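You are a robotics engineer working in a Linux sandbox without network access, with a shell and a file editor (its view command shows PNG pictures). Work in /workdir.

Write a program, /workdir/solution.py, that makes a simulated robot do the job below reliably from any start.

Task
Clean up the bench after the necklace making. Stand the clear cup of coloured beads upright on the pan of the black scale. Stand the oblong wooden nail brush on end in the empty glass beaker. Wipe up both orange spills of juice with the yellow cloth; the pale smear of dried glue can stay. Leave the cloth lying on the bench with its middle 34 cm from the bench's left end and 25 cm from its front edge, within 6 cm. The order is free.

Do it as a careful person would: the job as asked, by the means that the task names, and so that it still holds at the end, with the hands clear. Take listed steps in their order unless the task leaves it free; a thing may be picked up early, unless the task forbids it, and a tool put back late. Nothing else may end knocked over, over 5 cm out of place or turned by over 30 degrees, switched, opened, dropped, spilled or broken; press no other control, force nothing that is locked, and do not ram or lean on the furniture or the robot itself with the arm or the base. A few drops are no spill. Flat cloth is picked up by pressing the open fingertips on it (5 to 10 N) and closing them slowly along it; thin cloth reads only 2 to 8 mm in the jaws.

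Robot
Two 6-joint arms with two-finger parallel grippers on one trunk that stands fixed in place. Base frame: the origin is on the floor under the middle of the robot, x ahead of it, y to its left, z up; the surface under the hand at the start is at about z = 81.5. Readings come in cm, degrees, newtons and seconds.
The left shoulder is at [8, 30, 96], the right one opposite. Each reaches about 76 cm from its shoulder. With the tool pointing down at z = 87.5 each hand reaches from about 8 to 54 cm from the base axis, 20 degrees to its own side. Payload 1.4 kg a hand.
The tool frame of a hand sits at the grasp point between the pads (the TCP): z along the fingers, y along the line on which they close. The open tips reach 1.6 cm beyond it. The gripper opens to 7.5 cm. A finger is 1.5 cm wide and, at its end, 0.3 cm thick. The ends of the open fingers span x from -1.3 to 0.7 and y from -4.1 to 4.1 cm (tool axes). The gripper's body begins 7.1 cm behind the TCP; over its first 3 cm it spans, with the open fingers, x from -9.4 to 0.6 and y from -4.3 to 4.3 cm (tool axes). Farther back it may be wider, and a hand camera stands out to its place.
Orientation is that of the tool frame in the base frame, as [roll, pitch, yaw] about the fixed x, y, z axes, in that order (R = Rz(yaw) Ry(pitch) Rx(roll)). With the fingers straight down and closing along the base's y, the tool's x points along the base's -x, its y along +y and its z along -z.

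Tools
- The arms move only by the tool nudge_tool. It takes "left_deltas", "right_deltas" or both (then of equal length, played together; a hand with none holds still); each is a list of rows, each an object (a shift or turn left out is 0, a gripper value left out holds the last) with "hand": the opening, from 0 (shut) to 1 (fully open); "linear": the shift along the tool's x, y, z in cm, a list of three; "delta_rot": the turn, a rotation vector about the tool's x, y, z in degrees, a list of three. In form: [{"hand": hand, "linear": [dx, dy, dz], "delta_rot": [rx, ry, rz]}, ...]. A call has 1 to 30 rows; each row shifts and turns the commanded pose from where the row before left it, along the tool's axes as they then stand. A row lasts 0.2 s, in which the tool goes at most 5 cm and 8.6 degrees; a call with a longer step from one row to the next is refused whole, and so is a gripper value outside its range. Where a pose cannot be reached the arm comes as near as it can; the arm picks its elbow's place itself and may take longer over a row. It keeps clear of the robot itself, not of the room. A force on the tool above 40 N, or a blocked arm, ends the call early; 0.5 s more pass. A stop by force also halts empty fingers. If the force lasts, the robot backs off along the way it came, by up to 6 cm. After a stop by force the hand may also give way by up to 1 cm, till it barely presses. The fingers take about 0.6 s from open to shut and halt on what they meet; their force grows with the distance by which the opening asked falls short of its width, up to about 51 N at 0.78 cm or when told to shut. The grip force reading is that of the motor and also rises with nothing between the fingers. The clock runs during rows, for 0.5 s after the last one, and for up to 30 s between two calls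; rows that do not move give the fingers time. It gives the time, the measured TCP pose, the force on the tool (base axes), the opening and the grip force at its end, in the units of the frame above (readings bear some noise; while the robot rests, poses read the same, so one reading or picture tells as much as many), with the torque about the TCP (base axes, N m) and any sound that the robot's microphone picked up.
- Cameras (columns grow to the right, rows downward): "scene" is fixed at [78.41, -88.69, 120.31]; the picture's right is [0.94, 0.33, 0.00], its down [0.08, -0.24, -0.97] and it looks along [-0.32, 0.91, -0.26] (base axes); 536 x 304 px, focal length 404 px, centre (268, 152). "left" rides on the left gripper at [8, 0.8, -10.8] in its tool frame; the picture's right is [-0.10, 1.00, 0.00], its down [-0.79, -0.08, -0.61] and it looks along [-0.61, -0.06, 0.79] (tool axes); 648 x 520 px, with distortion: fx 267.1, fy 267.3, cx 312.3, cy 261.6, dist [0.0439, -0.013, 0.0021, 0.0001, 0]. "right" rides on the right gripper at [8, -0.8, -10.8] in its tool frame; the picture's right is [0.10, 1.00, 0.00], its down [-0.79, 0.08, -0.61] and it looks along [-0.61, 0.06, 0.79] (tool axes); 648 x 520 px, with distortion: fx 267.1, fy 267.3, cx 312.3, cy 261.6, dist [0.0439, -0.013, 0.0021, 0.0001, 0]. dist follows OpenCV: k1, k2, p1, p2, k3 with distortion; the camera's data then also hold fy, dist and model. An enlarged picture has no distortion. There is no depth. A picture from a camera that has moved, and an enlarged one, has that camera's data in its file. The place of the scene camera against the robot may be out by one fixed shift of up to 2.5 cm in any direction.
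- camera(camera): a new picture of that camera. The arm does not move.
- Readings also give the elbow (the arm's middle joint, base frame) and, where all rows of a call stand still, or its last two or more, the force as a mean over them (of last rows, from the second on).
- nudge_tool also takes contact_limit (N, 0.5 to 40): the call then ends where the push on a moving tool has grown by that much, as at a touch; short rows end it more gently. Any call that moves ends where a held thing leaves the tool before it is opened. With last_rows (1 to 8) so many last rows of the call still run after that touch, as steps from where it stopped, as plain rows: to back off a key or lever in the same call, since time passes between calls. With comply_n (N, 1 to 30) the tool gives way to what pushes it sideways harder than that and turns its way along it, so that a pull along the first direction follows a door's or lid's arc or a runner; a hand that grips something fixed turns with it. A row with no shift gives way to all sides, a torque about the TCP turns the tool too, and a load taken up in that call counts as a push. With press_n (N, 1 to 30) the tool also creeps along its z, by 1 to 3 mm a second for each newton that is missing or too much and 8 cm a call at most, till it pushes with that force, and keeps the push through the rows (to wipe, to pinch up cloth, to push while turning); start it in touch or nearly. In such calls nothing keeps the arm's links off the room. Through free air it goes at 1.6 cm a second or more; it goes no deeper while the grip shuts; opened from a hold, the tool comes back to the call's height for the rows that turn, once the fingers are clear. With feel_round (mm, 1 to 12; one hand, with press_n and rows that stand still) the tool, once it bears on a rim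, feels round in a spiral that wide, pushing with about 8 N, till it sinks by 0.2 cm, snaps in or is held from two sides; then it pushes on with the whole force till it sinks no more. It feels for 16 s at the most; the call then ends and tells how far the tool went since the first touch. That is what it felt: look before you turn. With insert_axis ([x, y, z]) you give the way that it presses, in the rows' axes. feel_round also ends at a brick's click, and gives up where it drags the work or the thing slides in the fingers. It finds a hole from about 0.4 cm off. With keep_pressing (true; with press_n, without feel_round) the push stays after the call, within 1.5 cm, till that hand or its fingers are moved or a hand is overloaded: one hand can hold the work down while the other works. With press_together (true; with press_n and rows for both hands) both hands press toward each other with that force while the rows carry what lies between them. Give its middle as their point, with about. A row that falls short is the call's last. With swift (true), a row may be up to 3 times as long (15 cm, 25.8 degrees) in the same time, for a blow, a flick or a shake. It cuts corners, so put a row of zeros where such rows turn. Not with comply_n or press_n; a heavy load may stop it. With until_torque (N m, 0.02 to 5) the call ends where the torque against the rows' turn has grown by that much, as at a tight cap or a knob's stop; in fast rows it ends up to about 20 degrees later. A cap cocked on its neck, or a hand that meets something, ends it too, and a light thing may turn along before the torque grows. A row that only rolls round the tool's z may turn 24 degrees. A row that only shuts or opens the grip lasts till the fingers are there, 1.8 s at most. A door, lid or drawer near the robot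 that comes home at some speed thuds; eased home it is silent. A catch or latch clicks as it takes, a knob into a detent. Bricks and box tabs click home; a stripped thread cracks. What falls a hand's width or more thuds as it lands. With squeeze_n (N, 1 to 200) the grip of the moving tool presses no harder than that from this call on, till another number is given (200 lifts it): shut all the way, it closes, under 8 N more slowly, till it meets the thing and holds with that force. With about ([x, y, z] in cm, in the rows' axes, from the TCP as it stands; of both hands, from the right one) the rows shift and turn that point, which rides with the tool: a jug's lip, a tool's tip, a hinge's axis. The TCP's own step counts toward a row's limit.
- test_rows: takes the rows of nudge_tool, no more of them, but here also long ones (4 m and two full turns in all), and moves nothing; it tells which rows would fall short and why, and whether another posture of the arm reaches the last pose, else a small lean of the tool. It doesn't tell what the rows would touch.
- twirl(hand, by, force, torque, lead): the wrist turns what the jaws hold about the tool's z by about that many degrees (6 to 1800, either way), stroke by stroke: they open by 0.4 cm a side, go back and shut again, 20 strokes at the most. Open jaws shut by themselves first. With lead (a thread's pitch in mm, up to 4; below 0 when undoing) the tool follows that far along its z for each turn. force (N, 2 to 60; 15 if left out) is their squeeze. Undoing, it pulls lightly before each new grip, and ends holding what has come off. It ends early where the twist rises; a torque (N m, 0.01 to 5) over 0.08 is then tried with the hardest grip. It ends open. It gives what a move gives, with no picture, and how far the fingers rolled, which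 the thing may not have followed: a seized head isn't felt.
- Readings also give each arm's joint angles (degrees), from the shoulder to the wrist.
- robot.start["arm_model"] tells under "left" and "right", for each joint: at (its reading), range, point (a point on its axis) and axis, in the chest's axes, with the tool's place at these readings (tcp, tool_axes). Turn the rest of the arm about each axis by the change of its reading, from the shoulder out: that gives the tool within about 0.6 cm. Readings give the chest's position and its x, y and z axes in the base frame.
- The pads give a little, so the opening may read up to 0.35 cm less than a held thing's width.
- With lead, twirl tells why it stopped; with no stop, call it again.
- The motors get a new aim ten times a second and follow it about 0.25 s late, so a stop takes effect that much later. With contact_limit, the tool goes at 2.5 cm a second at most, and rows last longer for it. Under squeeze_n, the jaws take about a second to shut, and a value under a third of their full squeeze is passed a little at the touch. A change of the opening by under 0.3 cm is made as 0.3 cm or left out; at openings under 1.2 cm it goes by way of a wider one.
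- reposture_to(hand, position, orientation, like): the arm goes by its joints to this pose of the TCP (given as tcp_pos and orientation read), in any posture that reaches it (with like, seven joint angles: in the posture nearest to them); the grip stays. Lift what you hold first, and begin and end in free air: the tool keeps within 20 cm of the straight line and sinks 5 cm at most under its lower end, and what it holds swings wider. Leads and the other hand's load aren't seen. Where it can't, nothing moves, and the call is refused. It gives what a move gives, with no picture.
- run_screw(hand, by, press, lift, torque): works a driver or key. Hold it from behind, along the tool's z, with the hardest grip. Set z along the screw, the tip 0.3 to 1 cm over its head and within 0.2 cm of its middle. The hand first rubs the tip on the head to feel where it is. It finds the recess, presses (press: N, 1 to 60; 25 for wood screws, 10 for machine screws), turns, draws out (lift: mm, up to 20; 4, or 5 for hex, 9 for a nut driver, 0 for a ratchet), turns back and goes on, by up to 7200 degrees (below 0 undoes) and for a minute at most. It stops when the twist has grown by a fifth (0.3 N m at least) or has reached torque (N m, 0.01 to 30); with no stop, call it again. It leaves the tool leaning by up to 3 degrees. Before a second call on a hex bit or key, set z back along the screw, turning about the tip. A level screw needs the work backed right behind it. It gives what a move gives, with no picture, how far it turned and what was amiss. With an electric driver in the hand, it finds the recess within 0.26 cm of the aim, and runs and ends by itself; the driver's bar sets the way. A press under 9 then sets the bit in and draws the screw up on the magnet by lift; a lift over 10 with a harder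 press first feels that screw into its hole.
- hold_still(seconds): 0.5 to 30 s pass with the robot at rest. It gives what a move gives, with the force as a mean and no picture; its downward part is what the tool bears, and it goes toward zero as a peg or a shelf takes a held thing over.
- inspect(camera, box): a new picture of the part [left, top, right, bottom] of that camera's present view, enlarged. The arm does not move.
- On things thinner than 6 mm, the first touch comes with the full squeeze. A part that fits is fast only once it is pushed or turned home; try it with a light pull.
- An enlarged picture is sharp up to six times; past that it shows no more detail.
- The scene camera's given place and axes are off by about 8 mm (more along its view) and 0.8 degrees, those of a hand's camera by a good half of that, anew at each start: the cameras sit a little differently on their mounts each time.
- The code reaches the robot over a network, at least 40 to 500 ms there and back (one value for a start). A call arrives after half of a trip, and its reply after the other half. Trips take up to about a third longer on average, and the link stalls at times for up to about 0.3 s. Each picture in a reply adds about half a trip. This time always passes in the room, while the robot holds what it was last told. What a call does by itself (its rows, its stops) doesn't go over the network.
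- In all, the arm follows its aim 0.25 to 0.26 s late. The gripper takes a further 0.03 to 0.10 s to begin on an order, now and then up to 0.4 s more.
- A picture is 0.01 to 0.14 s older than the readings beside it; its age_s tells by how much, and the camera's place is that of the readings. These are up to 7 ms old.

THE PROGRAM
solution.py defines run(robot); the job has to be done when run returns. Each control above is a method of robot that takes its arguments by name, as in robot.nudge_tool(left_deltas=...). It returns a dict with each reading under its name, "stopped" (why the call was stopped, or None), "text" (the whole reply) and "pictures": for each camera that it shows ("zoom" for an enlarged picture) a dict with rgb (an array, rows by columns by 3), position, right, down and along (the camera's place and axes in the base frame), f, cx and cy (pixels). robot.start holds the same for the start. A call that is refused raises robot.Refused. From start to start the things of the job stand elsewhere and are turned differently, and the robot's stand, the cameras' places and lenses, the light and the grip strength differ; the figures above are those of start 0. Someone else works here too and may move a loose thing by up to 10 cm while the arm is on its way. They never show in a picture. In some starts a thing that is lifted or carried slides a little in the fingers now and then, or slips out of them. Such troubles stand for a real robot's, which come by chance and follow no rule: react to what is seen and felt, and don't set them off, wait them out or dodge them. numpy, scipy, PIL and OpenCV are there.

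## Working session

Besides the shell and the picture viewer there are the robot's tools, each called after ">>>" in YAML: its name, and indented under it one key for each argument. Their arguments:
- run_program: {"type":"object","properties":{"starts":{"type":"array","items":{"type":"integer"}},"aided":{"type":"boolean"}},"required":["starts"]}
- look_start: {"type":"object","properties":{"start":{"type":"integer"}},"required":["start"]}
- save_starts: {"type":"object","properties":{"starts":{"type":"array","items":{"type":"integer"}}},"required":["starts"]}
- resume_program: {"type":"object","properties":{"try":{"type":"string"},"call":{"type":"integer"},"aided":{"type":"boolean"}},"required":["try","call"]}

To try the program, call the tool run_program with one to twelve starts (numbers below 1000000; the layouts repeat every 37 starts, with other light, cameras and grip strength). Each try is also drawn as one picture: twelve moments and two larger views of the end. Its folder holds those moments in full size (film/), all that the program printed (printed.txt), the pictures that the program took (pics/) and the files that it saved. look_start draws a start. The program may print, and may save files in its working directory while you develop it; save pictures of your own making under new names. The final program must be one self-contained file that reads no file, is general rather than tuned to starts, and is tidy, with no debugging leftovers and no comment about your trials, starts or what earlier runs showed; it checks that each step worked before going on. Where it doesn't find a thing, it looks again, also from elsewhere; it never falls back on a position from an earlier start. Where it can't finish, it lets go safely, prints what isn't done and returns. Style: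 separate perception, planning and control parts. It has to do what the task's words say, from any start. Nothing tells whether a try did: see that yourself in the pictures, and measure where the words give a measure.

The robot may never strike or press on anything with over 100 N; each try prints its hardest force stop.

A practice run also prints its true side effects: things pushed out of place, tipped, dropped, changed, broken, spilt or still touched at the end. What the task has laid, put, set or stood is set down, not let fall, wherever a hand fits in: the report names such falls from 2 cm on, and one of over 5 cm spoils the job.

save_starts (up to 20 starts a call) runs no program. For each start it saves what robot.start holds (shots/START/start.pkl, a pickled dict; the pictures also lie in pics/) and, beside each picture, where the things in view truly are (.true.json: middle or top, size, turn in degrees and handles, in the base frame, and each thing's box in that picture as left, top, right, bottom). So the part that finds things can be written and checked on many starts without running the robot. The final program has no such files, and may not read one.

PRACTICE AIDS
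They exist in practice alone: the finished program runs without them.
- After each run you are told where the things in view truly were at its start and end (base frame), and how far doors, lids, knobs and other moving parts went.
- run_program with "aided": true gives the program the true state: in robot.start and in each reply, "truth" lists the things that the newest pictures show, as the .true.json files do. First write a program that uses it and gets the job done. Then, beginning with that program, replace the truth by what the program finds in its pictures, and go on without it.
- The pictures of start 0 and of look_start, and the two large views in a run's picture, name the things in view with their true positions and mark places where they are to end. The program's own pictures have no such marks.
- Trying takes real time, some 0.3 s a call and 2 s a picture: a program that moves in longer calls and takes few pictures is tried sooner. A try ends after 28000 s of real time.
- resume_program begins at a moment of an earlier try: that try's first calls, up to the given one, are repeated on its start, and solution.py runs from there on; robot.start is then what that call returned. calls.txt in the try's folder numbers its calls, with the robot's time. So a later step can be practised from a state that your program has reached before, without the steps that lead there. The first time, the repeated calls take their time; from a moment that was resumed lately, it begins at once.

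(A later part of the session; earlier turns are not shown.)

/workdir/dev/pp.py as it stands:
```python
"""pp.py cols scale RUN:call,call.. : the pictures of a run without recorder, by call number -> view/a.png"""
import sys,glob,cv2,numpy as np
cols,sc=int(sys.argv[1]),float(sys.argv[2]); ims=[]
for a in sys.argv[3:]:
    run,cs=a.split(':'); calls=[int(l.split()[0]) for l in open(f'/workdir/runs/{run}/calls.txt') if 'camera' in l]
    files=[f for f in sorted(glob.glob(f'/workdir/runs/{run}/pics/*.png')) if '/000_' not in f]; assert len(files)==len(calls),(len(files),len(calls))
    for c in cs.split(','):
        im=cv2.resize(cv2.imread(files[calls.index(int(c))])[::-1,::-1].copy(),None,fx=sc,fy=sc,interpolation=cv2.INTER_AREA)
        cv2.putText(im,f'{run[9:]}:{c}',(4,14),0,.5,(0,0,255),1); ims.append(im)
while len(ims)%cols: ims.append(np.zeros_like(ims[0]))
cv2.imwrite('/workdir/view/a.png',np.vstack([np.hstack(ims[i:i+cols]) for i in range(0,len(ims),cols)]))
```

>>> run_program:
  starts: [30031,30032,30033,30034,30035,30036,30037,30038,30039,30040,30041,30042]

```text
start 30031: the program ran to its end; ended at 484 s after 207 calls; force stops 0; side effects: none; picture: runs/039_start30031/film.png
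truly, at the start (base frame, cm): bead cup middle [42.0, -23.0, 85.8], turned -90.0 degrees; kitchen scale pan top [61.8, -33.0, 83.3], turned -90.0 degrees; nail brush middle [40.9, 23.1, 83.2], turned -168.0 degrees; lab beaker middle [31.9, -23.4, 86.2], turned 146.0 degrees; cleaning cloth middle [56.2, -4.2, 81.6], its own corners [[43.9, 8.4, 81.6], [43.5, -15.5, 81.7], [67.7, -16.2, 81.6], [68.1, 7.7, 81.6]], 100% lying open; kitchen scale tare button middle [51.4, -38.5, 83.4], slid to -0.0 (shut 0.0, open 0.2); kitchen scale middle [60.0, -33.0, 82.4], turned -90.0 degrees; plywood offcut middle [52.0, -44.0, 81.8], turned -40.0 degrees; index card middle [32.0, 17.0, 81.6], turned -90.0 degrees; rubber stamp middle [53.0, 20.0, 85.4], turned -90.0 degrees; plywood offcut middle [73.0, -22.0, 81.8], turned -110.0 degrees; left spring contact middle [61.1, -53.2, 84.1], slid to -0.0 (shut 0.0, open 0.4); battery charger middle [66.0, -55.0, 82.9], turned -90.0 degrees; ink pad middle [70.0, 16.0, 82.3], turned -90.0 degrees; charger switch middle [69.5, -57.7, 84.6], turned to -12.0 degrees (shut -12.0, open 12.0); charger cord middle [79.9, -59.5, 82.1]
truly, at the end (base frame, cm): bead cup middle [60.2, -32.4, 87.6], turned -121.0 degrees; kitchen scale pan top [61.8, -33.0, 83.3], turned -90.0 degrees; nail brush middle [32.1, -23.2, 86.5], turned -67.0 degrees; lab beaker middle [32.1, -22.9, 86.2], turned 146.0 degrees; cleaning cloth middle [45.9, -5.2, 82.7], its own corners [[40.7, -1.1, 82.8], [45.7, -0.7, 83.2], [37.5, -6.9, 81.6], [52.0, -6.5, 81.6]], 23% lying open; long workbench top [56.0, -55.0, 81.5], turned -90.0 degrees; plywood offcut middle [52.0, -44.0, 81.8], turned -40.0 degrees; kitchen scale tare button middle [51.4, -38.5, 83.4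], slid to -0.0 (shut 0.0, open 0.2)
truly, parts that move: kitchen scale tare button slides from 0 (shut) to 2 (open) mm: -0 at the start, -0 to -0 on the way, -0 at the end; left spring contact slides from 0 (shut) to 4 (open) mm: -0 at the start, -0 to -0 on the way, -0 at the end; charger switch turns from -12 (shut) to 12 (open) degrees: -12 at the start, -12 to -12 on the way, -12 at the end; tester spring contact slides from 0 (shut) to 4 (open) mm: -0 at the start, -0 to -0 on the way, -0 at the end; right spring contact slides from 0 (shut) to 4 (open) mm: -0 at the start, -0 to -0 on the way, -0 at the end; test key slides from 0 (shut) to 2 (open) mm: -0 at the start, -0 to -0 on the way, -0 at the end; tools drawer slides from 0 (shut) to 350 (open) mm: 0 at the start, 0 to 0 on the way, 0 at the end

start 30032: the program ran to its end; ended at 353 s after 195 calls; force stops 0; side effects: none; picture: runs/039_start30032/film.png
truly, at the start (base frame, cm): bead cup middle [37.0, -9.5, 85.8], turned 144.0 degrees; kitchen scale pan top [61.8, -23.0, 83.3], turned -90.0 degrees; nail brush middle [46.0, 25.8, 83.2], turned -125.0 degrees; lab beaker middle [26.1, -13.2, 86.2], turned -99.0 degrees; cleaning cloth middle [56.2, 5.8, 81.6], its own corners [[43.9, 18.4, 81.6], [43.5, -5.5, 81.7], [67.7, -6.2, 81.6], [68.1, 17.7, 81.6]], 100% lying open; long workbench top [56.0, -45.0, 81.5], turned -90.0 degrees; index card middle [32.0, 27.0, 81.6], turned -90.0 degrees; kitchen scale tare button middle [51.4, -28.5, 83.4], slid to -0.0 (shut 0.0, open 0.2); rubber stamp middle [53.0, 30.0, 85.4], turned -90.0 degrees; plywood offcut middle [52.0, -34.0, 81.8], turned -40.0 degrees; kitchen scale middle [60.0, -23.0, 82.4], turned -90.0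 degrees; ink pad middle [70.0, 26.0, 82.3], turned -90.0 degrees; battery charger middle [66.0, -45.0, 82.9], turned -90.0 degrees; battery tester middle [57.0, -60.0, 82.9], turned -98.0 degrees; test key middle [59.2, -60.3, 84.4], slid to -0.0 (shut 0.0, open 0.2); plywood offcut middle [73.0, -12.0, 81.8], turned -110.0 degrees
truly, at the end (base frame, cm): bead cup middle [60.8, -22.6, 87.6], turned 100.0 degrees; kitchen scale pan top [61.8, -23.0, 83.3], turned -90.0 degrees; lab beaker middle [26.1, -13.2, 86.2], turned -99.0 degrees; cleaning cloth middle [45.7, 7.1, 82.3], its own corners [[41.9, 9.8, 81.6], [40.5, 2.9, 81.9], [47.2, -3.3, 81.6], [50.7, 18.7, 81.6]], 38% lying open; long workbench top [56.0, -45.0, 81.5], turned -90.0 degrees; tester spring contact middle [52.1, -59.3, 84.1], slid to -0.0 (shut 0.0, open 0.4); plywood offcut middle [52.0, -34.0, 81.8], turned -40.0 degrees; battery tester middle [57.0, -60.0, 82.9], turned -98.0 degrees; kitchen scale tare button middle [51.4, -28.5, 83.4], slid to -0.0 (shut 0.0, open 0.2); rubber stamp middle [53.0, 30.0, 85.4], turned -90.0 degrees; test key middle [59.2, -60.3, 84.4], slid to -0.0 (shut 0.0, open 0.2); rechargeable battery middle [56.0, -70.2, 82.6], turned 0.0 degrees
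truly, parts that move: kitchen scale tare button slides from 0 (shut) to 2 (open) mm: -0 at the start, -0 to -0 on the way, -0 at the end; test key slides from 0 (shut) to 2 (open) mm: -0 at the start, -0 to -0 on the way, -0 at the end; left spring contact slides from 0 (shut) to 4 (open) mm: -0 at the start, -0 to -0 on the way, -0 at the end; tester spring contact slides from 0 (shut) to 4 (open) mm: -0 at the start, -0 to -0 on the way, -0 at the end; right spring contact slides from 0 (shut) to 4 (open) mm: -0 at the start, -0 to -0 on the way, -0 at the end; charger switch turns from -12 (shut) to 12 (open) degrees: -12 at the start, -12 to -12 on the way, -12 at the end
Looking again: the beaker is out of this hand's reach.
Looking again: the left arm stopped: stopped in row 22 (left hand): the held thing left the tool; the commanded pose is now the measured one.

start 30033: the program ran to its end; ended at 383 s after 197 calls; force stops 0; side effects: none; picture: runs/039_start30033/film.png
truly, at the start (base frame, cm): bead cup middle [39.6, -20.1, 85.8], turned -83.0 degrees; kitchen scale pan top [61.8, -23.0, 83.3], turned -90.0 degrees; nail brush middle [45.6, 29.9, 83.2], turned 96.0 degrees; lab beaker middle [29.6, -21.8, 86.2], turned 164.0 degrees; cleaning cloth middle [56.2, 5.8, 81.6], its own corners [[43.9, 18.4, 81.6], [43.5, -5.5, 81.7], [67.7, -6.2, 81.6], [68.1, 17.7, 81.6]], 100% lying open; index card middle [32.0, 27.0, 81.6], turned -90.0 degrees; kitchen scale tare button middle [51.4, -28.5, 83.4], slid to -0.0 (shut 0.0, open 0.2); rubber stamp middle [53.0, 30.0, 85.4], turned -90.0 degrees; plywood offcut middle [52.0, -34.0, 81.8], turned -40.0 degrees; kitchen scale middle [60.0, -23.0, 82.4], turned -90.0 degrees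; ink pad middle [70.0, 26.0, 82.3], turned -90.0 degrees; battery charger middle [66.0, -45.0, 82.9], turned -90.0 degrees; battery tester middle [57.0, -60.0, 82.9], turned -98.0 degrees; plywood offcut middle [73.0, -12.0, 81.8], turned -110.0 degrees; controller board middle [71.0, -56.0, 82.0], turned -70.0 degrees
truly, at the end (base frame, cm): bead cup middle [60.0, -22.9, 87.6], turned -120.0 degrees; kitchen scale pan top [61.8, -23.0, 83.3], turned -90.0 degrees; nail brush middle [29.5, -21.0, 86.6], turned -60.0 degrees; lab beaker middle [29.7, -21.7, 86.2], turned 165.0 degrees; cleaning cloth middle [45.5, 4.2, 82.7], its own corners [[45.7, 5.8, 82.5], [42.0, 7.4, 83.2], [42.6, -1.5, 81.6], [44.0, 10.5, 81.6]], 23% lying open; index card middle [32.0, 27.0, 81.6], turned -90.0 degrees; tester spring contact middle [52.1, -59.3, 84.1], slid to -0.0 (shut 0.0, open 0.4); plywood offcut middle [52.0, -34.0, 81.8], turned -40.0 degrees; battery tester middle [57.0, -60.0, 82.9], turned -98.0 degrees; test key middle [59.2, -60.3, 84.4], slid to -0.0 (shut 0.0, open 0.2); rubber stamp middle [53.0, 30.0, 85.4], turned -90.0 degrees; kitchen scale tare button middle [51.4, -28.5, 83.4], slid to -0.0 (shut 0.0, open 0.2); rechargeable battery middle [56.0, -70.2, 82.6], turned 0.0 degrees
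truly, parts that move: kitchen scale tare button slides from 0 (shut) to 2 (open) mm: -0 at the start, -0 to -0 on the way, -0 at the end; test key slides from 0 (shut) to 2 (open) mm: -0 at the start, -0 to -0 on the way, -0 at the end; left spring contact slides from 0 (shut) to 4 (open) mm: -0 at the start, -0 to -0 on the way, -0 at the end; right spring contact slides from 0 (shut) to 4 (open) mm: -0 at the start, -0 to -0 on the way, -0 at the end; charger switch turns from -12 (shut) to 12 (open) degrees: -12 at the start, -12 to -12 on the way, -12 at the end; tester spring contact slides from 0 (shut) to 4 (open) mm: -0 at the start, -0 to -0 on the way, -0 at the end

start 30034: the program ran to its end; ended at 339 s after 177 calls; force stops 0; side effects: none; picture: runs/039_start30034/film.png
truly, at the start (base frame, cm): bead cup middle [36.2, -23.3, 85.8], turned 164.0 degrees; kitchen scale pan top [61.8, -23.0, 83.3], turned -90.0 degrees; nail brush middle [45.9, 26.6, 83.2], turned -54.0 degrees; lab beaker middle [27.4, -12.0, 86.2], turned 129.0 degrees; cleaning cloth middle [56.2, 5.8, 81.6], its own corners [[43.9, 18.4, 81.6], [43.5, -5.5, 81.7], [67.7, -6.2, 81.6], [68.1, 17.7, 81.6]], 100% lying open; long workbench top [56.0, -45.0, 81.5], turned -90.0 degrees; kitchen scale tare button middle [51.4, -28.5, 83.4], slid to -0.0 (shut 0.0, open 0.2); plywood offcut middle [52.0, -34.0, 81.8], turned -40.0 degrees; index card middle [32.0, 27.0, 81.6], turned -90.0 degrees; kitchen scale middle [60.0, -23.0, 82.4], turned -90.0 degrees; rubber stamp middle [53.0, 30.0, 85.4], turned -90.0 degrees; right spring contact middle [61.1, -46.8, 84.1], slid to -0.0 (shut 0.0, open 0.4); battery charger middle [66.0, -45.0, 82.9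], turned -90.0 degrees; charger switch middle [69.5, -47.7, 84.6], turned to -12.0 degrees (shut -12.0, open 12.0); ink pad middle [70.0, 26.0, 82.3], turned -90.0 degrees; plywood offcut middle [73.0, -12.0, 81.8], turned -110.0 degrees
truly, at the end (base frame, cm): bead cup middle [60.3, -22.7, 87.6], turned 131.0 degrees; kitchen scale pan top [61.8, -23.0, 83.3], turned -90.0 degrees; lab beaker middle [27.4, -12.1, 86.2], turned 129.0 degrees; cleaning cloth middle [46.7, 6.0, 82.9], its own corners [[43.3, 7.8, 84.0], [40.8, 6.8, 82.3], [43.7, -1.0, 81.6], [48.3, 13.4, 81.6]], 21% lying open; long workbench top [56.0, -45.0, 81.5], turned -90.0 degrees; index card middle [31.8, 28.8, 81.6], turned -83.0 degrees; plywood offcut middle [52.0, -34.0, 81.8], turned -40.0 degrees; battery tester middle [57.0, -60.0, 82.9], turned -98.0 degrees; rubber stamp middle [53.0, 30.0, 85.4], turned -90.0 degrees; kitchen scale tare button middle [51.4, -28.5, 83.4], slid to -0.0 (shut 0.0, open 0.2); test key middle [59.2, -60.3, 84.4], slid to -0.0 (shut 0.0, open 0.2); rechargeable battery middle [56.0, -70.2, 82.6], turned 0.0 degrees
truly, parts that move: kitchen scale tare button slides from 0 (shut) to 2 (open) mm: -0 at the start, -0 to -0 on the way, -0 at the end; right spring contact slides from 0 (shut) to 4 (open) mm: -0 at the start, -0 to -0 on the way, -0 at the end; charger switch turns from -12 (shut) to 12 (open) degrees: -12 at the start, -12 to -12 on the way, -12 at the end; test key slides from 0 (shut) to 2 (open) mm: -0 at the start, -0 to -0 on the way, -0 at the end; left spring contact slides from 0 (shut) to 4 (open) mm: -0 at the start, -0 to -0 on the way, -0 at the end; tester spring contact slides from 0 (shut) to 4 (open) mm: -0 at the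 start, -0 to -0 on the way, -0 at the end; tools drawer slides from 0 (shut) to 350 (open) mm: 0 at the start, 0 to 0 on the way, 0 at the end
Planning anew: the brush has moved.

start 30035: the program ran to its end; ended at 276 s after 148 calls; force stops 0; side effects: none; picture: runs/039_start30035/film.png
truly, at the start (base frame, cm): bead cup middle [32.0, -10.7, 85.8], turned -6.0 degrees; kitchen scale pan top [61.8, -23.0, 83.3], turned -90.0 degrees; nail brush middle [44.2, 26.3, 83.2], turned -92.0 degrees; lab beaker middle [33.7, -22.8, 86.2], turned 21.0 degrees; cleaning cloth middle [56.2, 5.8, 81.6], its own corners [[43.9, 18.4, 81.6], [43.5, -5.5, 81.7], [67.7, -6.2, 81.6], [68.1, 17.7, 81.6]], 100% lying open; index card middle [32.0, 27.0, 81.6], turned -90.0 degrees; kitchen scale tare button middle [51.4, -28.5, 83.4], slid to -0.0 (shut 0.0, open 0.2); rubber stamp middle [53.0, 30.0, 85.4], turned -90.0 degrees; plywood offcut middle [52.0, -34.0, 81.8], turned -40.0 degrees; kitchen scale middle [60.0, -23.0, 82.4], turned -90.0 degrees; right spring contact middle [61.1, -46.8, 84.1], slid to -0.0 (shut 0.0, open 0.4); ink pad middle [70.0, 26.0, 82.3], turned -90.0 degrees; battery charger middle [66.0, -45.0, 82.9], turned -90.0 degrees; battery tester middle [57.0, -60.0, 82.9], turned -98.0 degrees; test key middle [59.2, -60.3, 84.4], slid to -0.0 (shut 0.0, open 0.2); plywood offcut middle [73.0, -12.0, 81.8], turned -110.0 degrees
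truly, at the end (base frame, cm): bead cup middle [60.4, -23.3, 87.6], turned -5.0 degrees; kitchen scale pan top [61.8, -23.0, 83.3], turned -90.0 degrees; nail brush middle [34.3, -22.4, 86.6], turned 128.0 degrees; lab beaker middle [33.7, -22.8, 86.2], turned 21.0 degrees; cleaning cloth middle [45.3, 7.3, 82.4], its own corners [[40.3, 10.7, 81.6], [39.6, 4.3, 81.6], [46.0, -3.2, 81.6], [47.6, 18.1, 81.6]], 34% lying open; index card middle [32.0, 27.0, 81.6], turned -90.0 degrees; plywood offcut middle [52.0, -34.0, 81.8], turned -40.0 degrees; battery tester middle [57.0, -60.0, 82.9], turned -98.0 degrees; rubber stamp middle [53.0, 30.0, 85.4], turned -90.0 degrees; kitchen scale tare button middle [51.4, -28.5, 83.4], slid to -0.0 (shut 0.0, open 0.2); test key middle [59.2, -60.3, 84.4], slid to -0.0 (shut 0.0, open 0.2); rechargeable battery middle [56.0, -70.2, 82.6], turned 0.0 degrees; right spring contact middle [61.1, -46.8, 84.1], slid to -0.0 (shut 0.0, open 0.4)
truly, parts that move: kitchen scale tare button slides from 0 (shut) to 2 (open) mm: -0 at the start, -0 to -0 on the way, -0 at the end; right spring contact slides from 0 (shut) to 4 (open) mm: -0 at the start, -0 to -0 on the way, -0 at the end; test key slides from 0 (shut) to 2 (open) mm: -0 at the start, -0 to -0 on the way, -0 at the end; left spring contact slides from 0 (shut) to 4 (open) mm: -0 at the start, -0 to -0 on the way, -0 at the end; charger switch turns from -12 (shut) to 12 (open) degrees: -12 at the start, -12 to -12 on the way, -12 at the end; tester spring contact slides from 0 (shut) to 4 (open) mm: -0 at the start, -0 to -0 on the way, -0 at the end; tools drawer slides from 0 (shut) to 350 (open) mm: 0 at the start, 0 to 0 on the way, 0 at the end

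start 30036: the program ran to its end; ended at 363 s after 163 calls; force stops 0; side effects: none; picture: runs/039_start30036/film.png
truly, at the start (base frame, cm): bead cup middle [35.8, -9.7, 85.8], turned -85.0 degrees; kitchen scale pan top [61.8, -23.0, 83.3], turned -90.0 degrees; nail brush middle [43.5, 26.9, 83.2], turned 149.0 degrees; lab beaker middle [33.4, -22.9, 86.2], turned 20.0 degrees; cleaning cloth middle [56.2, 5.8, 81.6], its own corners [[43.9, 18.4, 81.6], [43.5, -5.5, 81.7], [67.7, -6.2, 81.6], [68.1, 17.7, 81.6]], 100% lying open; index card middle [32.0, 27.0, 81.6], turned -90.0 degrees; kitchen scale tare button middle [51.4, -28.5, 83.4], slid to -0.0 (shut 0.0, open 0.2); rubber stamp middle [53.0, 30.0, 85.4], turned -90.0 degrees; plywood offcut middle [52.0, -34.0, 81.8], turned -40.0 degrees; kitchen scale middle [60.0, -23.0, 82.4], turned -90.0 degrees; ink pad middle [70.0, 26.0, 82.3], turned -90.0 degrees; battery charger middle [66.0, -45.0, 82.9], turned -90.0 degrees; battery tester middle [57.0, -60.0, 82.9], turned -98.0 degrees; test key middle [59.2, -60.3, 84.4], slid to -0.0 (shut 0.0, open 0.2); plywood offcut middle [73.0, -12.0, 81.8], turned -110.0 degrees; tools drawer middle [36.2, 8.0, 55.4], slid to 0.0 (shut 0.0, open 35.0)
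truly, at the end (base frame, cm): bead cup middle [60.9, -22.6, 87.6], turned -141.0 degrees; kitchen scale pan top [61.8, -23.0, 83.3], turned -90.0 degrees; nail brush middle [33.1, -22.4, 86.6], turned -68.0 degrees; lab beaker middle [33.3, -22.5, 86.2], turned 20.0 degrees; cleaning cloth middle [44.8, 7.8, 82.4], its own corners [[42.6, 11.6, 83.2], [39.2, 6.8, 83.2], [48.9, 1.6, 81.6], [46.5, 17.2, 81.6]], 26% lying open; index card middle [32.0, 27.0, 81.6], turned -90.0 degrees; plywood offcut middle [52.0, -34.0, 81.8], turned -40.0 degrees; battery tester middle [57.0, -60.0, 82.9], turned -98.0 degrees; kitchen scale tare button middle [51.4, -28.5, 83.4], slid to -0.0 (shut 0.0, open 0.2); rubber stamp middle [53.0, 30.0, 85.4], turned -90.0 degrees; test key middle [59.2, -60.3, 84.4], slid to -0.0 (shut 0.0, open 0.2); rechargeable battery middle [56.0, -70.2, 82.6], turned 0.0 degrees
truly, parts that move: kitchen scale tare button slides from 0 (shut) to 2 (open) mm: -0 at the start, -0 to -0 on the way, -0 at the end; test key slides from 0 (shut) to 2 (open) mm: -0 at the start, -0 to -0 on the way, -0 at the end; tools drawer slides from 0 (shut) to 350 (open) mm: 0 at the start, 0 to 0 on the way, 0 at the end; left spring contact slides from 0 (shut) to 4 (open) mm: -0 at the start, -0 to -0 on the way, -0 at the end; right spring contact slides from 0 (shut) to 4 (open) mm: -0 at the start, -0 to -0 on the way, -0 at the end; charger switch turns from -12 (shut) to 12 (open) degrees: -12 at the start, -12 to -12 on the way, -12 at the end; tester spring contact slides from 0 (shut) to 4 (open) mm: -0 at the start, -0 to -0 on the way, -0 at the end

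start 30037: the program ran to its end; ended at 440 s after 199 calls; force stops 0; side effects: none; picture: runs/039_start30037/film.png
truly, at the start (base frame, cm): bead cup middle [42.7, -19.1, 85.8], turned -8.0 degrees; kitchen scale pan top [61.8, -23.0, 83.3], turned -90.0 degrees; nail brush middle [43.6, 28.9, 83.2], turned -16.0 degrees; lab beaker middle [24.4, -17.2, 86.2], turned 62.0 degrees; cleaning cloth middle [56.2, 5.8, 81.6], its own corners [[43.9, 18.4, 81.6], [43.5, -5.5, 81.7], [67.7, -6.2, 81.6], [68.1, 17.7, 81.6]], 100% lying open; index card middle [32.0, 27.0, 81.6], turned -90.0 degrees; kitchen scale tare button middle [51.4, -28.5, 83.4], slid to -0.0 (shut 0.0, open 0.2); rubber stamp middle [53.0, 30.0, 85.4], turned -90.0 degrees; plywood offcut middle [52.0, -34.0, 81.8], turned -40.0 degrees; kitchen scale middle [60.0, -23.0, 82.4], turned -90.0 degrees; ink pad middle [70.0, 26.0, 82.3], turned -90.0 degrees; battery tester middle [57.0, -60.0, 82.9], turned -98.0 degrees; test key middle [59.2, -60.3, 84.4], slid to -0.0 (shut 0.0, open 0.2); plywood offcut middle [73.0, -12.0, 81.8], turned -110.0 degrees
truly, at the end (base frame, cm): bead cup middle [60.8, -22.7, 87.6], turned -45.0 degrees; kitchen scale pan top [61.8, -23.0, 83.3], turned -90.0 degrees; nail brush middle [24.6, -16.9, 86.6], turned 94.0 degrees; lab beaker middle [24.4, -17.2, 86.2], turned 62.0 degrees; cleaning cloth middle [45.5, 5.6, 82.6], its own corners [[38.9, 3.7, 82.2], [40.6, 2.3, 82.7], [46.5, -1.5, 81.6], [44.1, 15.4, 81.6]], 28% lying open; index card middle [32.0, 27.0, 81.6], turned -90.0 degrees; plywood offcut middle [52.0, -34.0, 81.8], turned -40.0 degrees; rubber stamp middle [53.0, 30.0, 85.4], turned -90.0 degrees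; battery tester middle [57.0, -60.0, 82.9], turned -98.0 degrees; test key middle [59.2, -60.3, 84.4], slid to -0.0 (shut 0.0, open 0.2); kitchen scale tare button middle [51.4, -28.5, 83.4], slid to -0.0 (shut 0.0, open 0.2); rechargeable battery middle [56.0, -70.2, 82.6], turned 0.0 degrees
truly, parts that move: kitchen scale tare button slides from 0 (shut) to 2 (open) mm: -0 at the start, -0 to -0 on the way, -0 at the end; test key slides from 0 (shut) to 2 (open) mm: -0 at the start, -0 to -0 on the way, -0 at the end; left spring contact slides from 0 (shut) to 4 (open) mm: -0 at the start, -0 to -0 on the way, -0 at the end; right spring contact slides from 0 (shut) to 4 (open) mm: -0 at the start, -0 to -0 on the way, -0 at the end; charger switch turns from -12 (shut) to 12 (open) degrees: -12 at the start, -12 to -12 on the way, -12 at the end; tester spring contact slides from 0 (shut) to 4 (open) mm: -0 at the start, -0 to -0 on the way, -0 at the end

start 30038: the program ran to its end; ended at 260 s after 148 calls; force stops 0; side effects: none; picture: runs/039_start30038/film.png
truly, at the start (base frame, cm): bead cup middle [41.5, -23.0, 85.8], turned 53.0 degrees; kitchen scale pan top [61.8, -23.0, 83.3], turned -90.0 degrees; nail brush middle [42.7, 26.7, 83.2], turned 68.0 degrees; lab beaker middle [27.2, -16.8, 86.2], turned -85.0 degrees; cleaning cloth middle [56.2, 5.8, 81.6], its own corners [[43.9, 18.4, 81.6], [43.5, -5.5, 81.7], [67.7, -6.2, 81.6], [68.1, 17.7, 81.6]], 100% lying open; long workbench top [56.0, -45.0, 81.5], turned -90.0 degrees; index card middle [32.0, 27.0, 81.6], turned -90.0 degrees; rubber stamp middle [53.0, 30.0, 85.4], turned -90.0 degrees; plywood offcut middle [52.0, -34.0, 81.8], turned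 -40.0 degrees; ink pad middle [70.0, 26.0, 82.3], turned -90.0 degrees; kitchen scale middle [60.0, -23.0, 82.4], turned -90.0 degrees; battery charger middle [66.0, -45.0, 82.9], turned -90.0 degrees; battery tester middle [57.0, -60.0, 82.9], turned -98.0 degrees; test key middle [59.2, -60.3, 84.4], slid to -0.0 (shut 0.0, open 0.2); charger switch middle [69.5, -47.7, 84.6], turned to -12.0 degrees (shut -12.0, open 12.0)
truly, at the end (base frame, cm): bead cup middle [61.4, -23.2, 87.6], turned 10.0 degrees; kitchen scale pan top [61.8, -23.0, 83.3], turned -90.0 degrees; nail brush middle [27.2, -16.7, 86.6], turned 108.0 degrees; lab beaker middle [27.2, -16.8, 86.2], turned -85.0 degrees; cleaning cloth middle [45.6, 7.2, 82.4], its own corners [[41.1, 10.2, 81.6], [39.2, 2.3, 82.2], [50.0, -3.4, 81.6], [50.2, 18.8, 81.6]], 42% lying open; long workbench top [56.0, -45.0, 81.5], turned -90.0 degrees; index card middle [32.0, 27.0, 81.6], turned -90.0 degrees; plywood offcut middle [52.0, -34.0, 81.8], turned -40.0 degrees; rubber stamp middle [53.0, 30.0, 85.4], turned -90.0 degrees; battery tester middle [57.0, -60.0, 82.9], turned -98.0 degrees; kitchen scale tare button middle [51.4, -28.5, 83.4], slid to -0.0 (shut 0.0, open 0.2); test key middle [59.2, -60.3, 84.4], slid to -0.0 (shut 0.0, open 0.2); rechargeable battery middle [56.0, -70.2, 82.6], turned 0.0 degrees
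truly, parts that move: test key slides from 0 (shut) to 2 (open) mm: -0 at the start, -0 to -0 on the way, -0 at the end; charger switch turns from -12 (shut) to 12 (open) degrees: -12 at the start, -12 to -12 on the way, -12 at the end; kitchen scale tare button slides from 0 (shut) to 2 (open) mm: -0 at the start, -0 to -0 on the way, -0 at the end; tester spring contact slides from 0 (shut) to 4 (open) mm: -0 at the start, -0 to -0 on the way, -0 at the end; left spring contact slides from 0 (shut) to 4 (open) mm: -0 at the start, -0 to -0 on the way, -0 at the end; right spring contact slides from 0 (shut) to 4 (open) mm: -0 at the start, -0 to -0 on the way, -0 at the end

start 30039: the program ran to its end; ended at 525 s after 212 calls; force stops 0; side effects: beaker was pushed out of place; picture: runs/039_start30039/film.png
truly, at the start (base frame, cm): bead cup middle [39.1, -23.3, 85.8], turned 86.0 degrees; kitchen scale pan top [61.8, -38.0, 83.3], turned -90.0 degrees; nail brush middle [42.4, 11.8, 83.2], turned -37.0 degrees; lab beaker middle [31.6, -21.2, 86.2], turned -48.0 degrees; cleaning cloth middle [56.2, -9.2, 81.6], its own corners [[43.9, 3.4, 81.6], [43.5, -20.5, 81.7], [67.7, -21.2, 81.6], [68.1, 2.7, 81.6]], 100% lying open; kitchen scale middle [60.0, -38.0, 82.4], turned -90.0 degrees; kitchen scale tare button middle [51.4, -43.5, 83.4], slid to -0.0 (shut 0.0, open 0.2); plywood offcut middle [52.0, -49.0, 81.8], turned -40.0 degrees; rubber stamp middle [53.0, 15.0, 85.4], turned -90.0 degrees; index card middle [32.0, 12.0, 81.6], turned -90.0 degrees; plywood offcut middle [73.0, -27.0, 81.8], turned -110.0 degrees; battery charger middle [66.0, -60.0, 82.9], turned -90.0 degrees; ink pad middle [70.0, 11.0, 82.3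], turned -90.0 degrees
truly, at the end (base frame, cm): bead cup middle [61.0, -37.8, 87.6], turned 48.0 degrees; kitchen scale pan top [61.8, -38.0, 83.3], turned -90.0 degrees; nail brush middle [25.2, -10.8, 86.6], turned 114.0 degrees; lab beaker middle [24.9, -11.4, 86.2], turned -47.0 degrees; cleaning cloth middle [47.2, -8.1, 82.5], its own corners [[42.9, -10.4, 82.6], [41.6, -12.4, 82.0], [54.7, -12.5, 81.6], [40.3, 2.3, 83.1]], 30% lying open; long workbench top [56.0, -60.0, 81.5], turned -90.0 degrees; kitchen scale tare button middle [51.4, -43.5, 83.4], slid to -0.0 (shut 0.0, open 0.2); plywood offcut middle [52.0, -49.0, 81.8], turned -40.0 degrees
truly, parts that move: kitchen scale tare button slides from 0 (shut) to 2 (open) mm: -0 at the start, -0 to -0 on the way, -0 at the end; left spring contact slides from 0 (shut) to 4 (open) mm: -0 at the start, -0 to -0 on the way, -0 at the end; right spring contact slides from 0 (shut) to 4 (open) mm: -0 at the start, -0 to -0 on the way, -0 at the end; tester spring contact slides from 0 (shut) to 4 (open) mm: -0 at the start, -0 to -0 on the way, -0 at the end; test key slides from 0 (shut) to 2 (open) mm: -0 at the start, -0 to -0 on the way, -0 at the end; charger switch turns from -12 (shut) to 12 (open) degrees: -12 at the start, -12 to -12 on the way, -12 at the end; tools drawer slides from 0 (shut) to 350 (open) mm: 0 at the start, 0 to 0 on the way, 0 at the end

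start 30040: the program ran to its end; ended at 366 s after 185 calls; force stops 0; side effects: none; picture: runs/039_start30040/film.png
truly, at the start (base frame, cm): bead cup middle [41.4, -17.1, 85.8], turned 20.0 degrees; kitchen scale pan top [61.8, -23.0, 83.3], turned -90.0 degrees; nail brush middle [46.8, 30.0, 83.2], turned -70.0 degrees; lab beaker middle [24.0, -19.4, 86.2], turned -82.0 degrees; cleaning cloth middle [56.2, 5.8, 81.6], its own corners [[43.9, 18.4, 81.6], [43.5, -5.5, 81.7], [67.7, -6.2, 81.6], [68.1, 17.7, 81.6]], 100% lying open; index card middle [32.0, 27.0, 81.6], turned -90.0 degrees; kitchen scale tare button middle [51.4, -28.5, 83.4], slid to -0.0 (shut 0.0, open 0.2); rubber stamp middle [53.0, 30.0, 85.4], turned -90.0 degrees; plywood offcut middle [52.0, -34.0, 81.8], turned -40.0 degrees; kitchen scale middle [60.0, -23.0, 82.4], turned -90.0 degrees; ink pad middle [70.0, 26.0, 82.3], turned -90.0 degrees; battery tester middle [57.0, -60.0, 82.9], turned -98.0 degrees; test key middle [59.2, -60.3, 84.4], slid to -0.0 (shut 0.0, open 0.2); plywood offcut middle [73.0, -12.0, 81.8], turned -110.0 degrees; controller board middle [71.0, -56.0, 82.0], turned -70.0 degrees
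truly, at the end (base frame, cm): bead cup middle [59.3, -22.6, 87.6], turned -15.0 degrees; kitchen scale pan top [61.8, -23.0, 83.3], turned -90.0 degrees; nail brush middle [24.5, -18.8, 86.6], turned 111.0 degrees; lab beaker middle [24.3, -19.2, 86.2], turned -82.0 degrees; cleaning cloth middle [43.1, 6.2, 82.3], its own corners [[36.8, 7.0, 83.5], [38.1, 2.1, 82.4], [47.4, -0.9, 81.6], [45.0, 15.4, 81.6]], 26% lying open; index card middle [32.0, 27.0, 81.6], turned -90.0 degrees; plywood offcut middle [52.0, -34.0, 81.8], turned -40.0 degrees; battery tester middle [57.0, -60.0, 82.9], turned -98.0 degrees; kitchen scale tare button middle [51.4, -28.5, 83.4], slid to -0.0 (shut 0.0, open 0.2); rubber stamp middle [53.0, 30.0, 85.4], turned -90.0 degrees; test key middle [59.2, -60.3, 84.4], slid to -0.0 (shut 0.0, open 0.2); rechargeable battery middle [56.0, -70.2, 82.6], turned 0.0 degrees
truly, parts that move: kitchen scale tare button slides from 0 (shut) to 2 (open) mm: -0 at the start, -0 to -0 on the way, -0 at the end; test key slides from 0 (shut) to 2 (open) mm: -0 at the start, -0 to -0 on the way, -0 at the end; tester spring contact slides from 0 (shut) to 4 (open) mm: -0 at the start, -0 to -0 on the way, -0 at the end; left spring contact slides from 0 (shut) to 4 (open) mm: -0 at the start, -0 to -0 on the way, -0 at the end; right spring contact slides from 0 (shut) to 4 (open) mm: -0 at the start, -0 to -0 on the way, -0 at the end; charger switch turns from -12 (shut) to 12 (open) degrees: -12 at the start, -12 to -12 on the way, -12 at the end

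start 30041: the program ran to its end; ended at 396 s after 211 calls; force stops 0; side effects: none; picture: runs/039_start30041/film.png
truly, at the start (base frame, cm): bead cup middle [40.0, -12.8, 85.8], turned 85.0 degrees; kitchen scale pan top [61.8, -23.0, 83.3], turned -90.0 degrees; nail brush middle [44.2, 24.4, 83.2], turned 91.0 degrees; lab beaker middle [31.4, -23.6, 86.2], turned -119.0 degrees; cleaning cloth middle [56.2, 5.8, 81.6], its own corners [[43.9, 18.4, 81.6], [43.5, -5.5, 81.7], [67.7, -6.2, 81.6], [68.1, 17.7, 81.6]], 100% lying open; long workbench top [56.0, -45.0, 81.5], turned -90.0 degrees; index card middle [32.0, 27.0, 81.6], turned -90.0 degrees; kitchen scale tare button middle [51.4, -28.5, 83.4], slid to -0.0 (shut 0.0, open 0.2); rubber stamp middle [53.0, 30.0, 85.4], turned -90.0 degrees; plywood offcut middle [52.0, -34.0, 81.8], turned -40.0 degrees; kitchen scale middle [60.0, -23.0, 82.4], turned -90.0 degrees; left spring contact middle [61.1, -43.2, 84.1], slid to -0.0 (shut 0.0, open 0.4); right spring contact middle [61.1, -46.8, 84.1], slid to -0.0 (shut 0.0, open 0.4); ink pad middle [70.0, 26.0, 82.3], turned -90.0 degrees; battery charger middle [66.0, -45.0, 82.9], turned -90.0 degrees; battery tester middle [57.0, -60.0, 82.9], turned -98.0 degrees
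truly, at the end (base frame, cm): bead cup middle [60.8, -22.6, 87.6], turned 101.0 degrees; kitchen scale pan top [61.8, -23.0, 83.3], turned -90.0 degrees; nail brush middle [31.8, -23.9, 86.6], turned -63.0 degrees; lab beaker middle [31.4, -23.6, 86.2], turned -118.0 degrees; cleaning cloth middle [48.0, 6.4, 82.6], its own corners [[41.7, 6.1, 83.0], [43.1, 3.9, 82.4], [49.2, -2.8, 81.6], [48.4, 16.3, 81.6]], 31% lying open; long workbench top [56.0, -45.0, 81.5], turned -90.0 degrees; index card middle [32.0, 27.0, 81.6], turned -90.0 degrees; plywood offcut middle [52.0, -34.0, 81.8], turned -40.0 degrees; battery tester middle [57.0, -60.0, 82.9], turned -98.0 degrees; kitchen scale tare button middle [51.4, -28.5, 83.4], slid to -0.0 (shut 0.0, open 0.2); rubber stamp middle [53.0, 30.0, 85.4], turned -90.0 degrees; test key middle [59.2, -60.3, 84.4], slid to -0.0 (shut 0.0, open 0.2); right spring contact middle [61.1, -46.8, 84.1], slid to -0.0 (shut 0.0, open 0.4); rechargeable battery middle [56.0, -70.2, 82.6], turned 0.0 degrees; left spring contact middle [61.1, -43.2, 84.1], slid to -0.0 (shut 0.0, open 0.4)
truly, parts that move: kitchen scale tare button slides from 0 (shut) to 2 (open) mm: -0 at the start, -0 to -0 on the way, -0 at the end; left spring contact slides from 0 (shut) to 4 (open) mm: -0 at the start, -0 to -0 on the way, -0 at the end; right spring contact slides from 0 (shut) to 4 (open) mm: -0 at the start, -0 to -0 on the way, -0 at the end; test key slides from 0 (shut) to 2 (open) mm: -0 at the start, -0 to -0 on the way, -0 at the end; tester spring contact slides from 0 (shut) to 4 (open) mm: -0 at the start, -0 to -0 on the way, -0 at the end; charger switch turns from -12 (shut) to 12 (open) degrees: -12 at the start, -12 to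 -12 on the way, -12 at the end
Looking again: the left arm stopped: stopped in row 7 (left hand): the held thing left the tool; the commanded pose is now the measured one.

start 30042: the program ran to its end; ended at 371 s after 168 calls; force stops 0; side effects: none; picture: runs/039_start30042/film.png
truly, at the start (base frame, cm): bead cup middle [40.6, -32.6, 85.8], turned -73.0 degrees; kitchen scale pan top [61.8, -33.0, 83.3], turned -90.0 degrees; nail brush middle [42.9, 20.8, 83.2], turned -16.0 degrees; lab beaker middle [35.7, -18.9, 86.2], turned -15.0 degrees; cleaning cloth middle [56.2, -4.2, 81.6], its own corners [[43.9, 8.4, 81.6], [43.5, -15.5, 81.7], [67.7, -16.2, 81.6], [68.1, 7.7, 81.6]], 100% lying open; long workbench top [56.0, -55.0, 81.5], turned -90.0 degrees; index card middle [32.0, 17.0, 81.6], turned -90.0 degrees; rubber stamp middle [53.0, 20.0, 85.4], turned -90.0 degrees; plywood offcut middle [52.0, -44.0, 81.8], turned -40.0 degrees; ink pad middle [70.0, 16.0, 82.3], turned -90.0 degrees; battery tester middle [57.0, -70.0, 82.9], turned -98.0 degrees; rechargeable battery middle [56.0, -80.2, 82.6], turned 0.0 degrees; battery charger middle [66.0, -55.0, 82.9], turned -90.0 degrees; battery tray middle [56.0, -84.0, 82.4], turned -90.0 degrees; rechargeable battery middle [56.0, -84.2, 82.6], turned 0.0 degrees; kitchen scale middle [60.0, -33.0, 82.4], turned -90.0 degrees
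truly, at the end (base frame, cm): bead cup middle [60.0, -32.8, 87.6], turned -102.0 degrees; kitchen scale pan top [61.8, -33.0, 83.3], turned -90.0 degrees; nail brush middle [36.5, -19.0, 86.6], turned -57.0 degrees; lab beaker middle [35.8, -18.8, 86.2], turned -14.0 degrees; cleaning cloth middle [45.0, -1.2, 82.4], its own corners [[41.0, -2.3, 82.5], [39.8, -5.2, 83.2], [49.0, -7.9, 81.6], [40.1, 9.9, 81.6]], 32% lying open; long workbench top [56.0, -55.0, 81.5], turned -90.0 degrees; plywood offcut middle [52.0, -44.0, 81.8], turned -40.0 degrees; index card middle [32.0, 17.0, 81.6], turned -90.0 degrees
truly, parts that move: charger switch turns from -12 (shut) to 12 (open) degrees: -12 at the start, -12 to -12 on the way, -12 at the end; kitchen scale tare button slides from 0 (shut) to 2 (open) mm: -0 at the start, -0 to -0 on the way, -0 at the end; left spring contact slides from 0 (shut) to 4 (open) mm: -0 at the start, -0 to -0 on the way, -0 at the end; right spring contact slides from 0 (shut) to 4 (open) mm: -0 at the start, -0 to -0 on the way, -0 at the end; tester spring contact slides from 0 (shut) to 4 (open) mm: -0 at the start, -0 to -0 on the way, -0 at the end; test key slides from 0 (shut) to 2 (open) mm: -0 at the start, -0 to -0 on the way, -0 at the end
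```

View /workdir/runs/039_start30039/film.png

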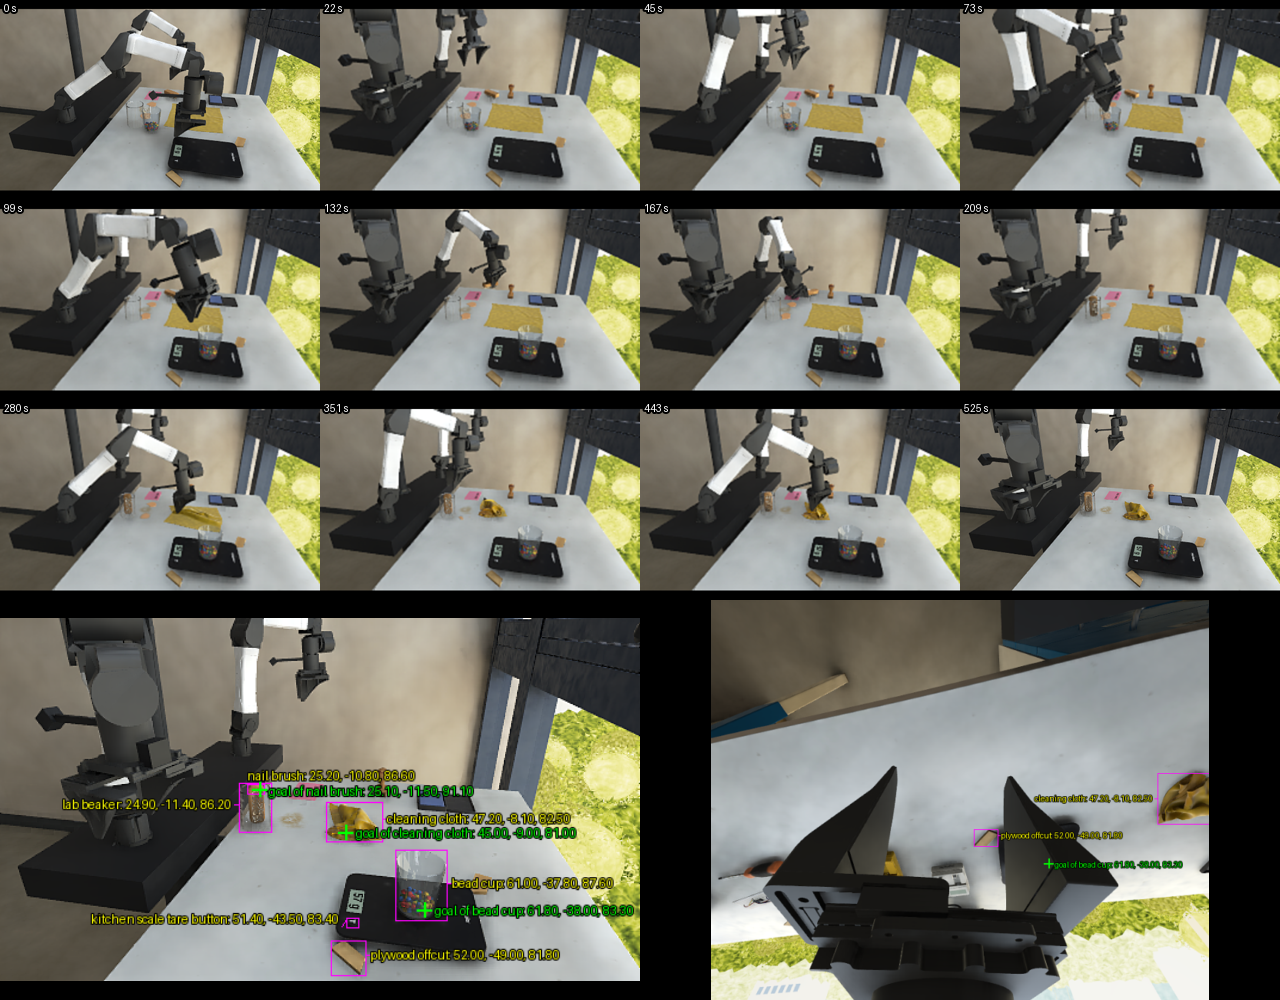

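```bash
cd /workdir
sed -n '34,180p' runs/039_start30039/calls.txt | awk '{printf "%s:%s:%s ", $1,$2,substr($4,1,3)}'; echo; cat runs/039_start30039/printed.txt
```

```text
34:53.8:nud 35:54.0:cam 36:56.7:nud 37:67.3:nud 38:70.2:nud 39:70.5:cam 40:73.1:nud 41:73.4:cam 42:76.0:nud 43:79.9:nud 44:86.7:nud 45:89.2:nud 46:90.6:nud 47:90.9:cam 48:93.5:nud 49:95.9:nud 50:98.9:nud 51:99.2:cam 52:105.9:nud 53:107.5:nud 54:111.6:nud 55:113.0:nud 56:113.2:cam 57:117.2:nud 58:118.7:nud 59:118.9:cam 60:123.1:nud 61:124.7:nud 62:131.5:nud 63:133.4:nud 64:136.9:nud 65:139.4:nud 66:142.4:nud 67:142.7:cam 68:146.9:nud 69:153.2:nud 70:153.6:cam 71:157.7:nud 72:159.1:nud 73:159.4:cam 74:163.8:nud 75:165.2:nud 76:166.8:nud 77:169.0:nud 78:169.3:cam 79:176.8:nud 80:177.0:cam 81:179.8:nud 82:180.1:cam 83:183.2:nud 84:184.6:nud 85:186.0:nud 86:187.3:nud 87:187.7:cam 88:190.4:nud 89:191.9:nud 90:194.1:nud 91:196.1:nud 92:197.7:nud 93:201.2:nud 94:201.5:cam 95:207.5:nud 96:209.3:nud 97:213.3:nud 98:213.6:cam 99:216.7:nud 100:217.0:cam 101:219.7:nud 102:220.0:cam 103:225.0:nud 104:228.3:nud 105:231.4:nud 106:235.8:nud 107:239.2:nud 108:243.1:nud 109:244.7:nud 110:250.7:nud 111:251.0:cam 112:258.3:nud 113:259.9:nud 114:264.3:nud 115:266.8:nud 116:267.1:cam 117:269.3:nud 118:271.7:nud 119:280.5:nud 120:281.9:nud 121:283.3:nud 122:284.7:nud 123:286.0:nud 124:287.4:nud 125:288.8:nud 126:295.6:nud 127:302.4:nud 128:309.2:nud 129:316.0:nud 130:318.3:nud 131:319.9:nud 132:322.7:nud 133:327.3:nud 134:332.4:nud 135:332.7:cam 136:338.2:nud 137:339.8:nud 138:344.3:nud 139:344.6:cam 140:348.0:nud 141:348.3:cam 142:350.8:nud 143:356.4:nud 144:357.8:nud 145:361.0:nud 146:364.5:nud 147:368.0:nud 148:371.6:nud 149:377.4:nud 150:377.7:cam 151:384.6:nud 152:386.2:nud 153:390.9:nud 154:393.0:nud 155:393.3:cam 156:395.5:nud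 157:397.9:nud 158:407.4:nud 159:408.9:nud 160:410.2:nud 161:411.8:nud 162:413.2:nud 163:420.0:nud 164:426.9:nud 165:433.6:nud 166:440.4:nud 167:442.9:nud 168:444.8:nud 169:447.8:nud 170:452.4:nud 171:457.6:nud 172:457.9:cam 173:463.5:nud 174:465.1:nud 175:469.5:nud 176:469.8:cam 177:472.5:nud 178:476.7:nud 179:478.3:nud 180:478.6:cam 
```

```bash
cd /workdir && python dev/pp.py 4 0.6 039_start30039:29,80,82,94,98,100,102,111,135,139,141,150
```

```text
(no output)
```

View /workdir/view/a.png

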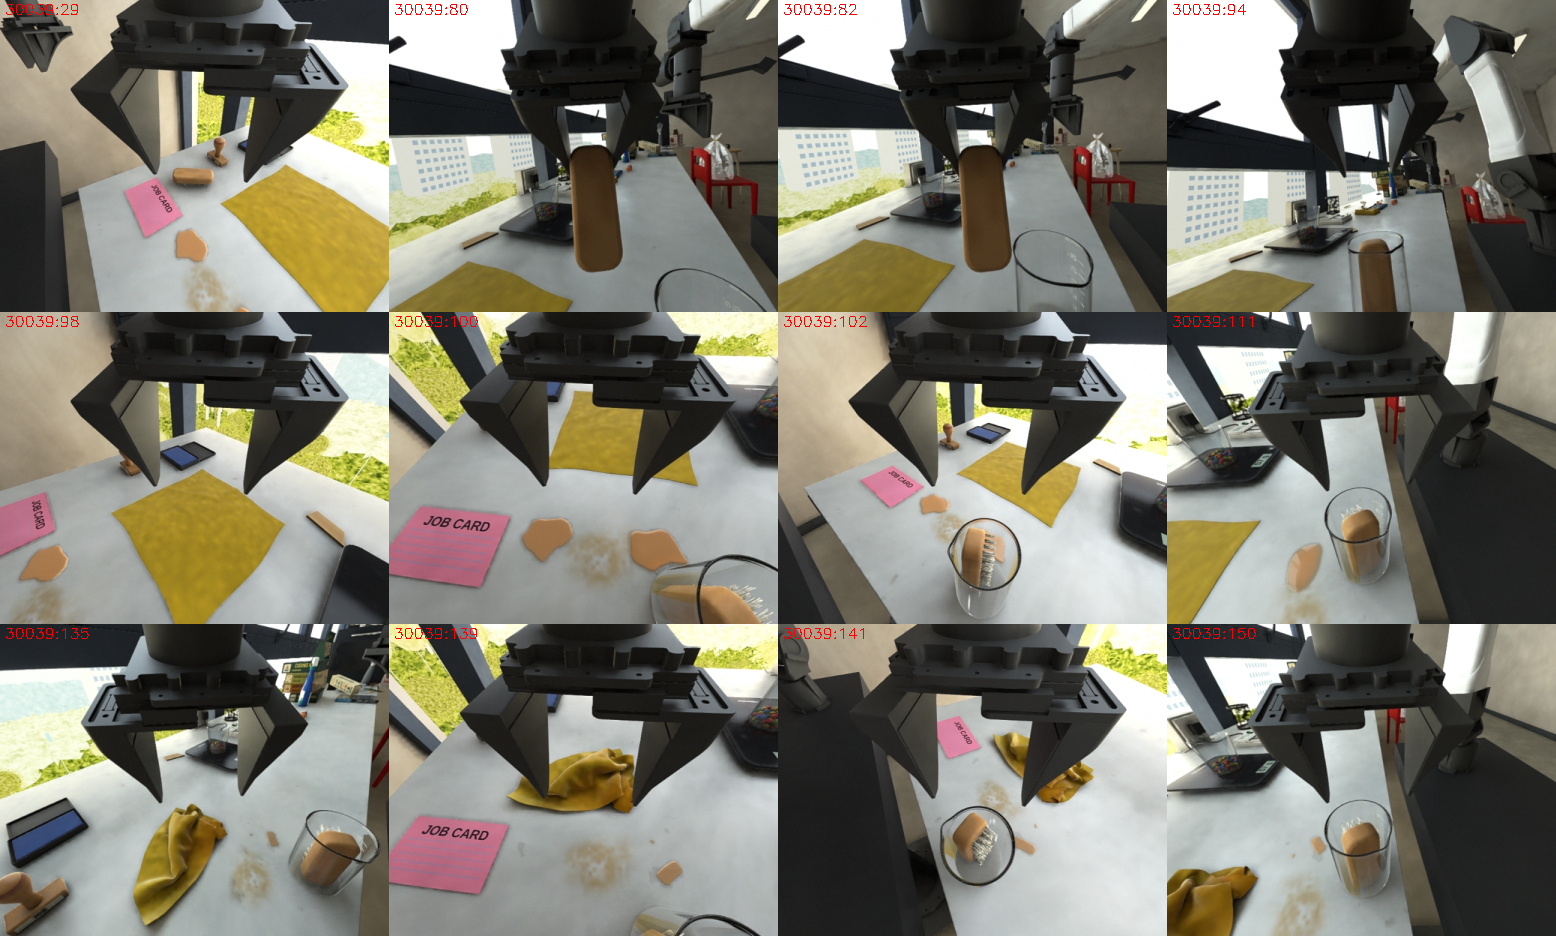

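>>> save_starts:
  starts: [30039]

```text
shots/30039: start.pkl, pics/000_scene.true.json, pics/000_right.true.json, pics/000_left.true.json
```

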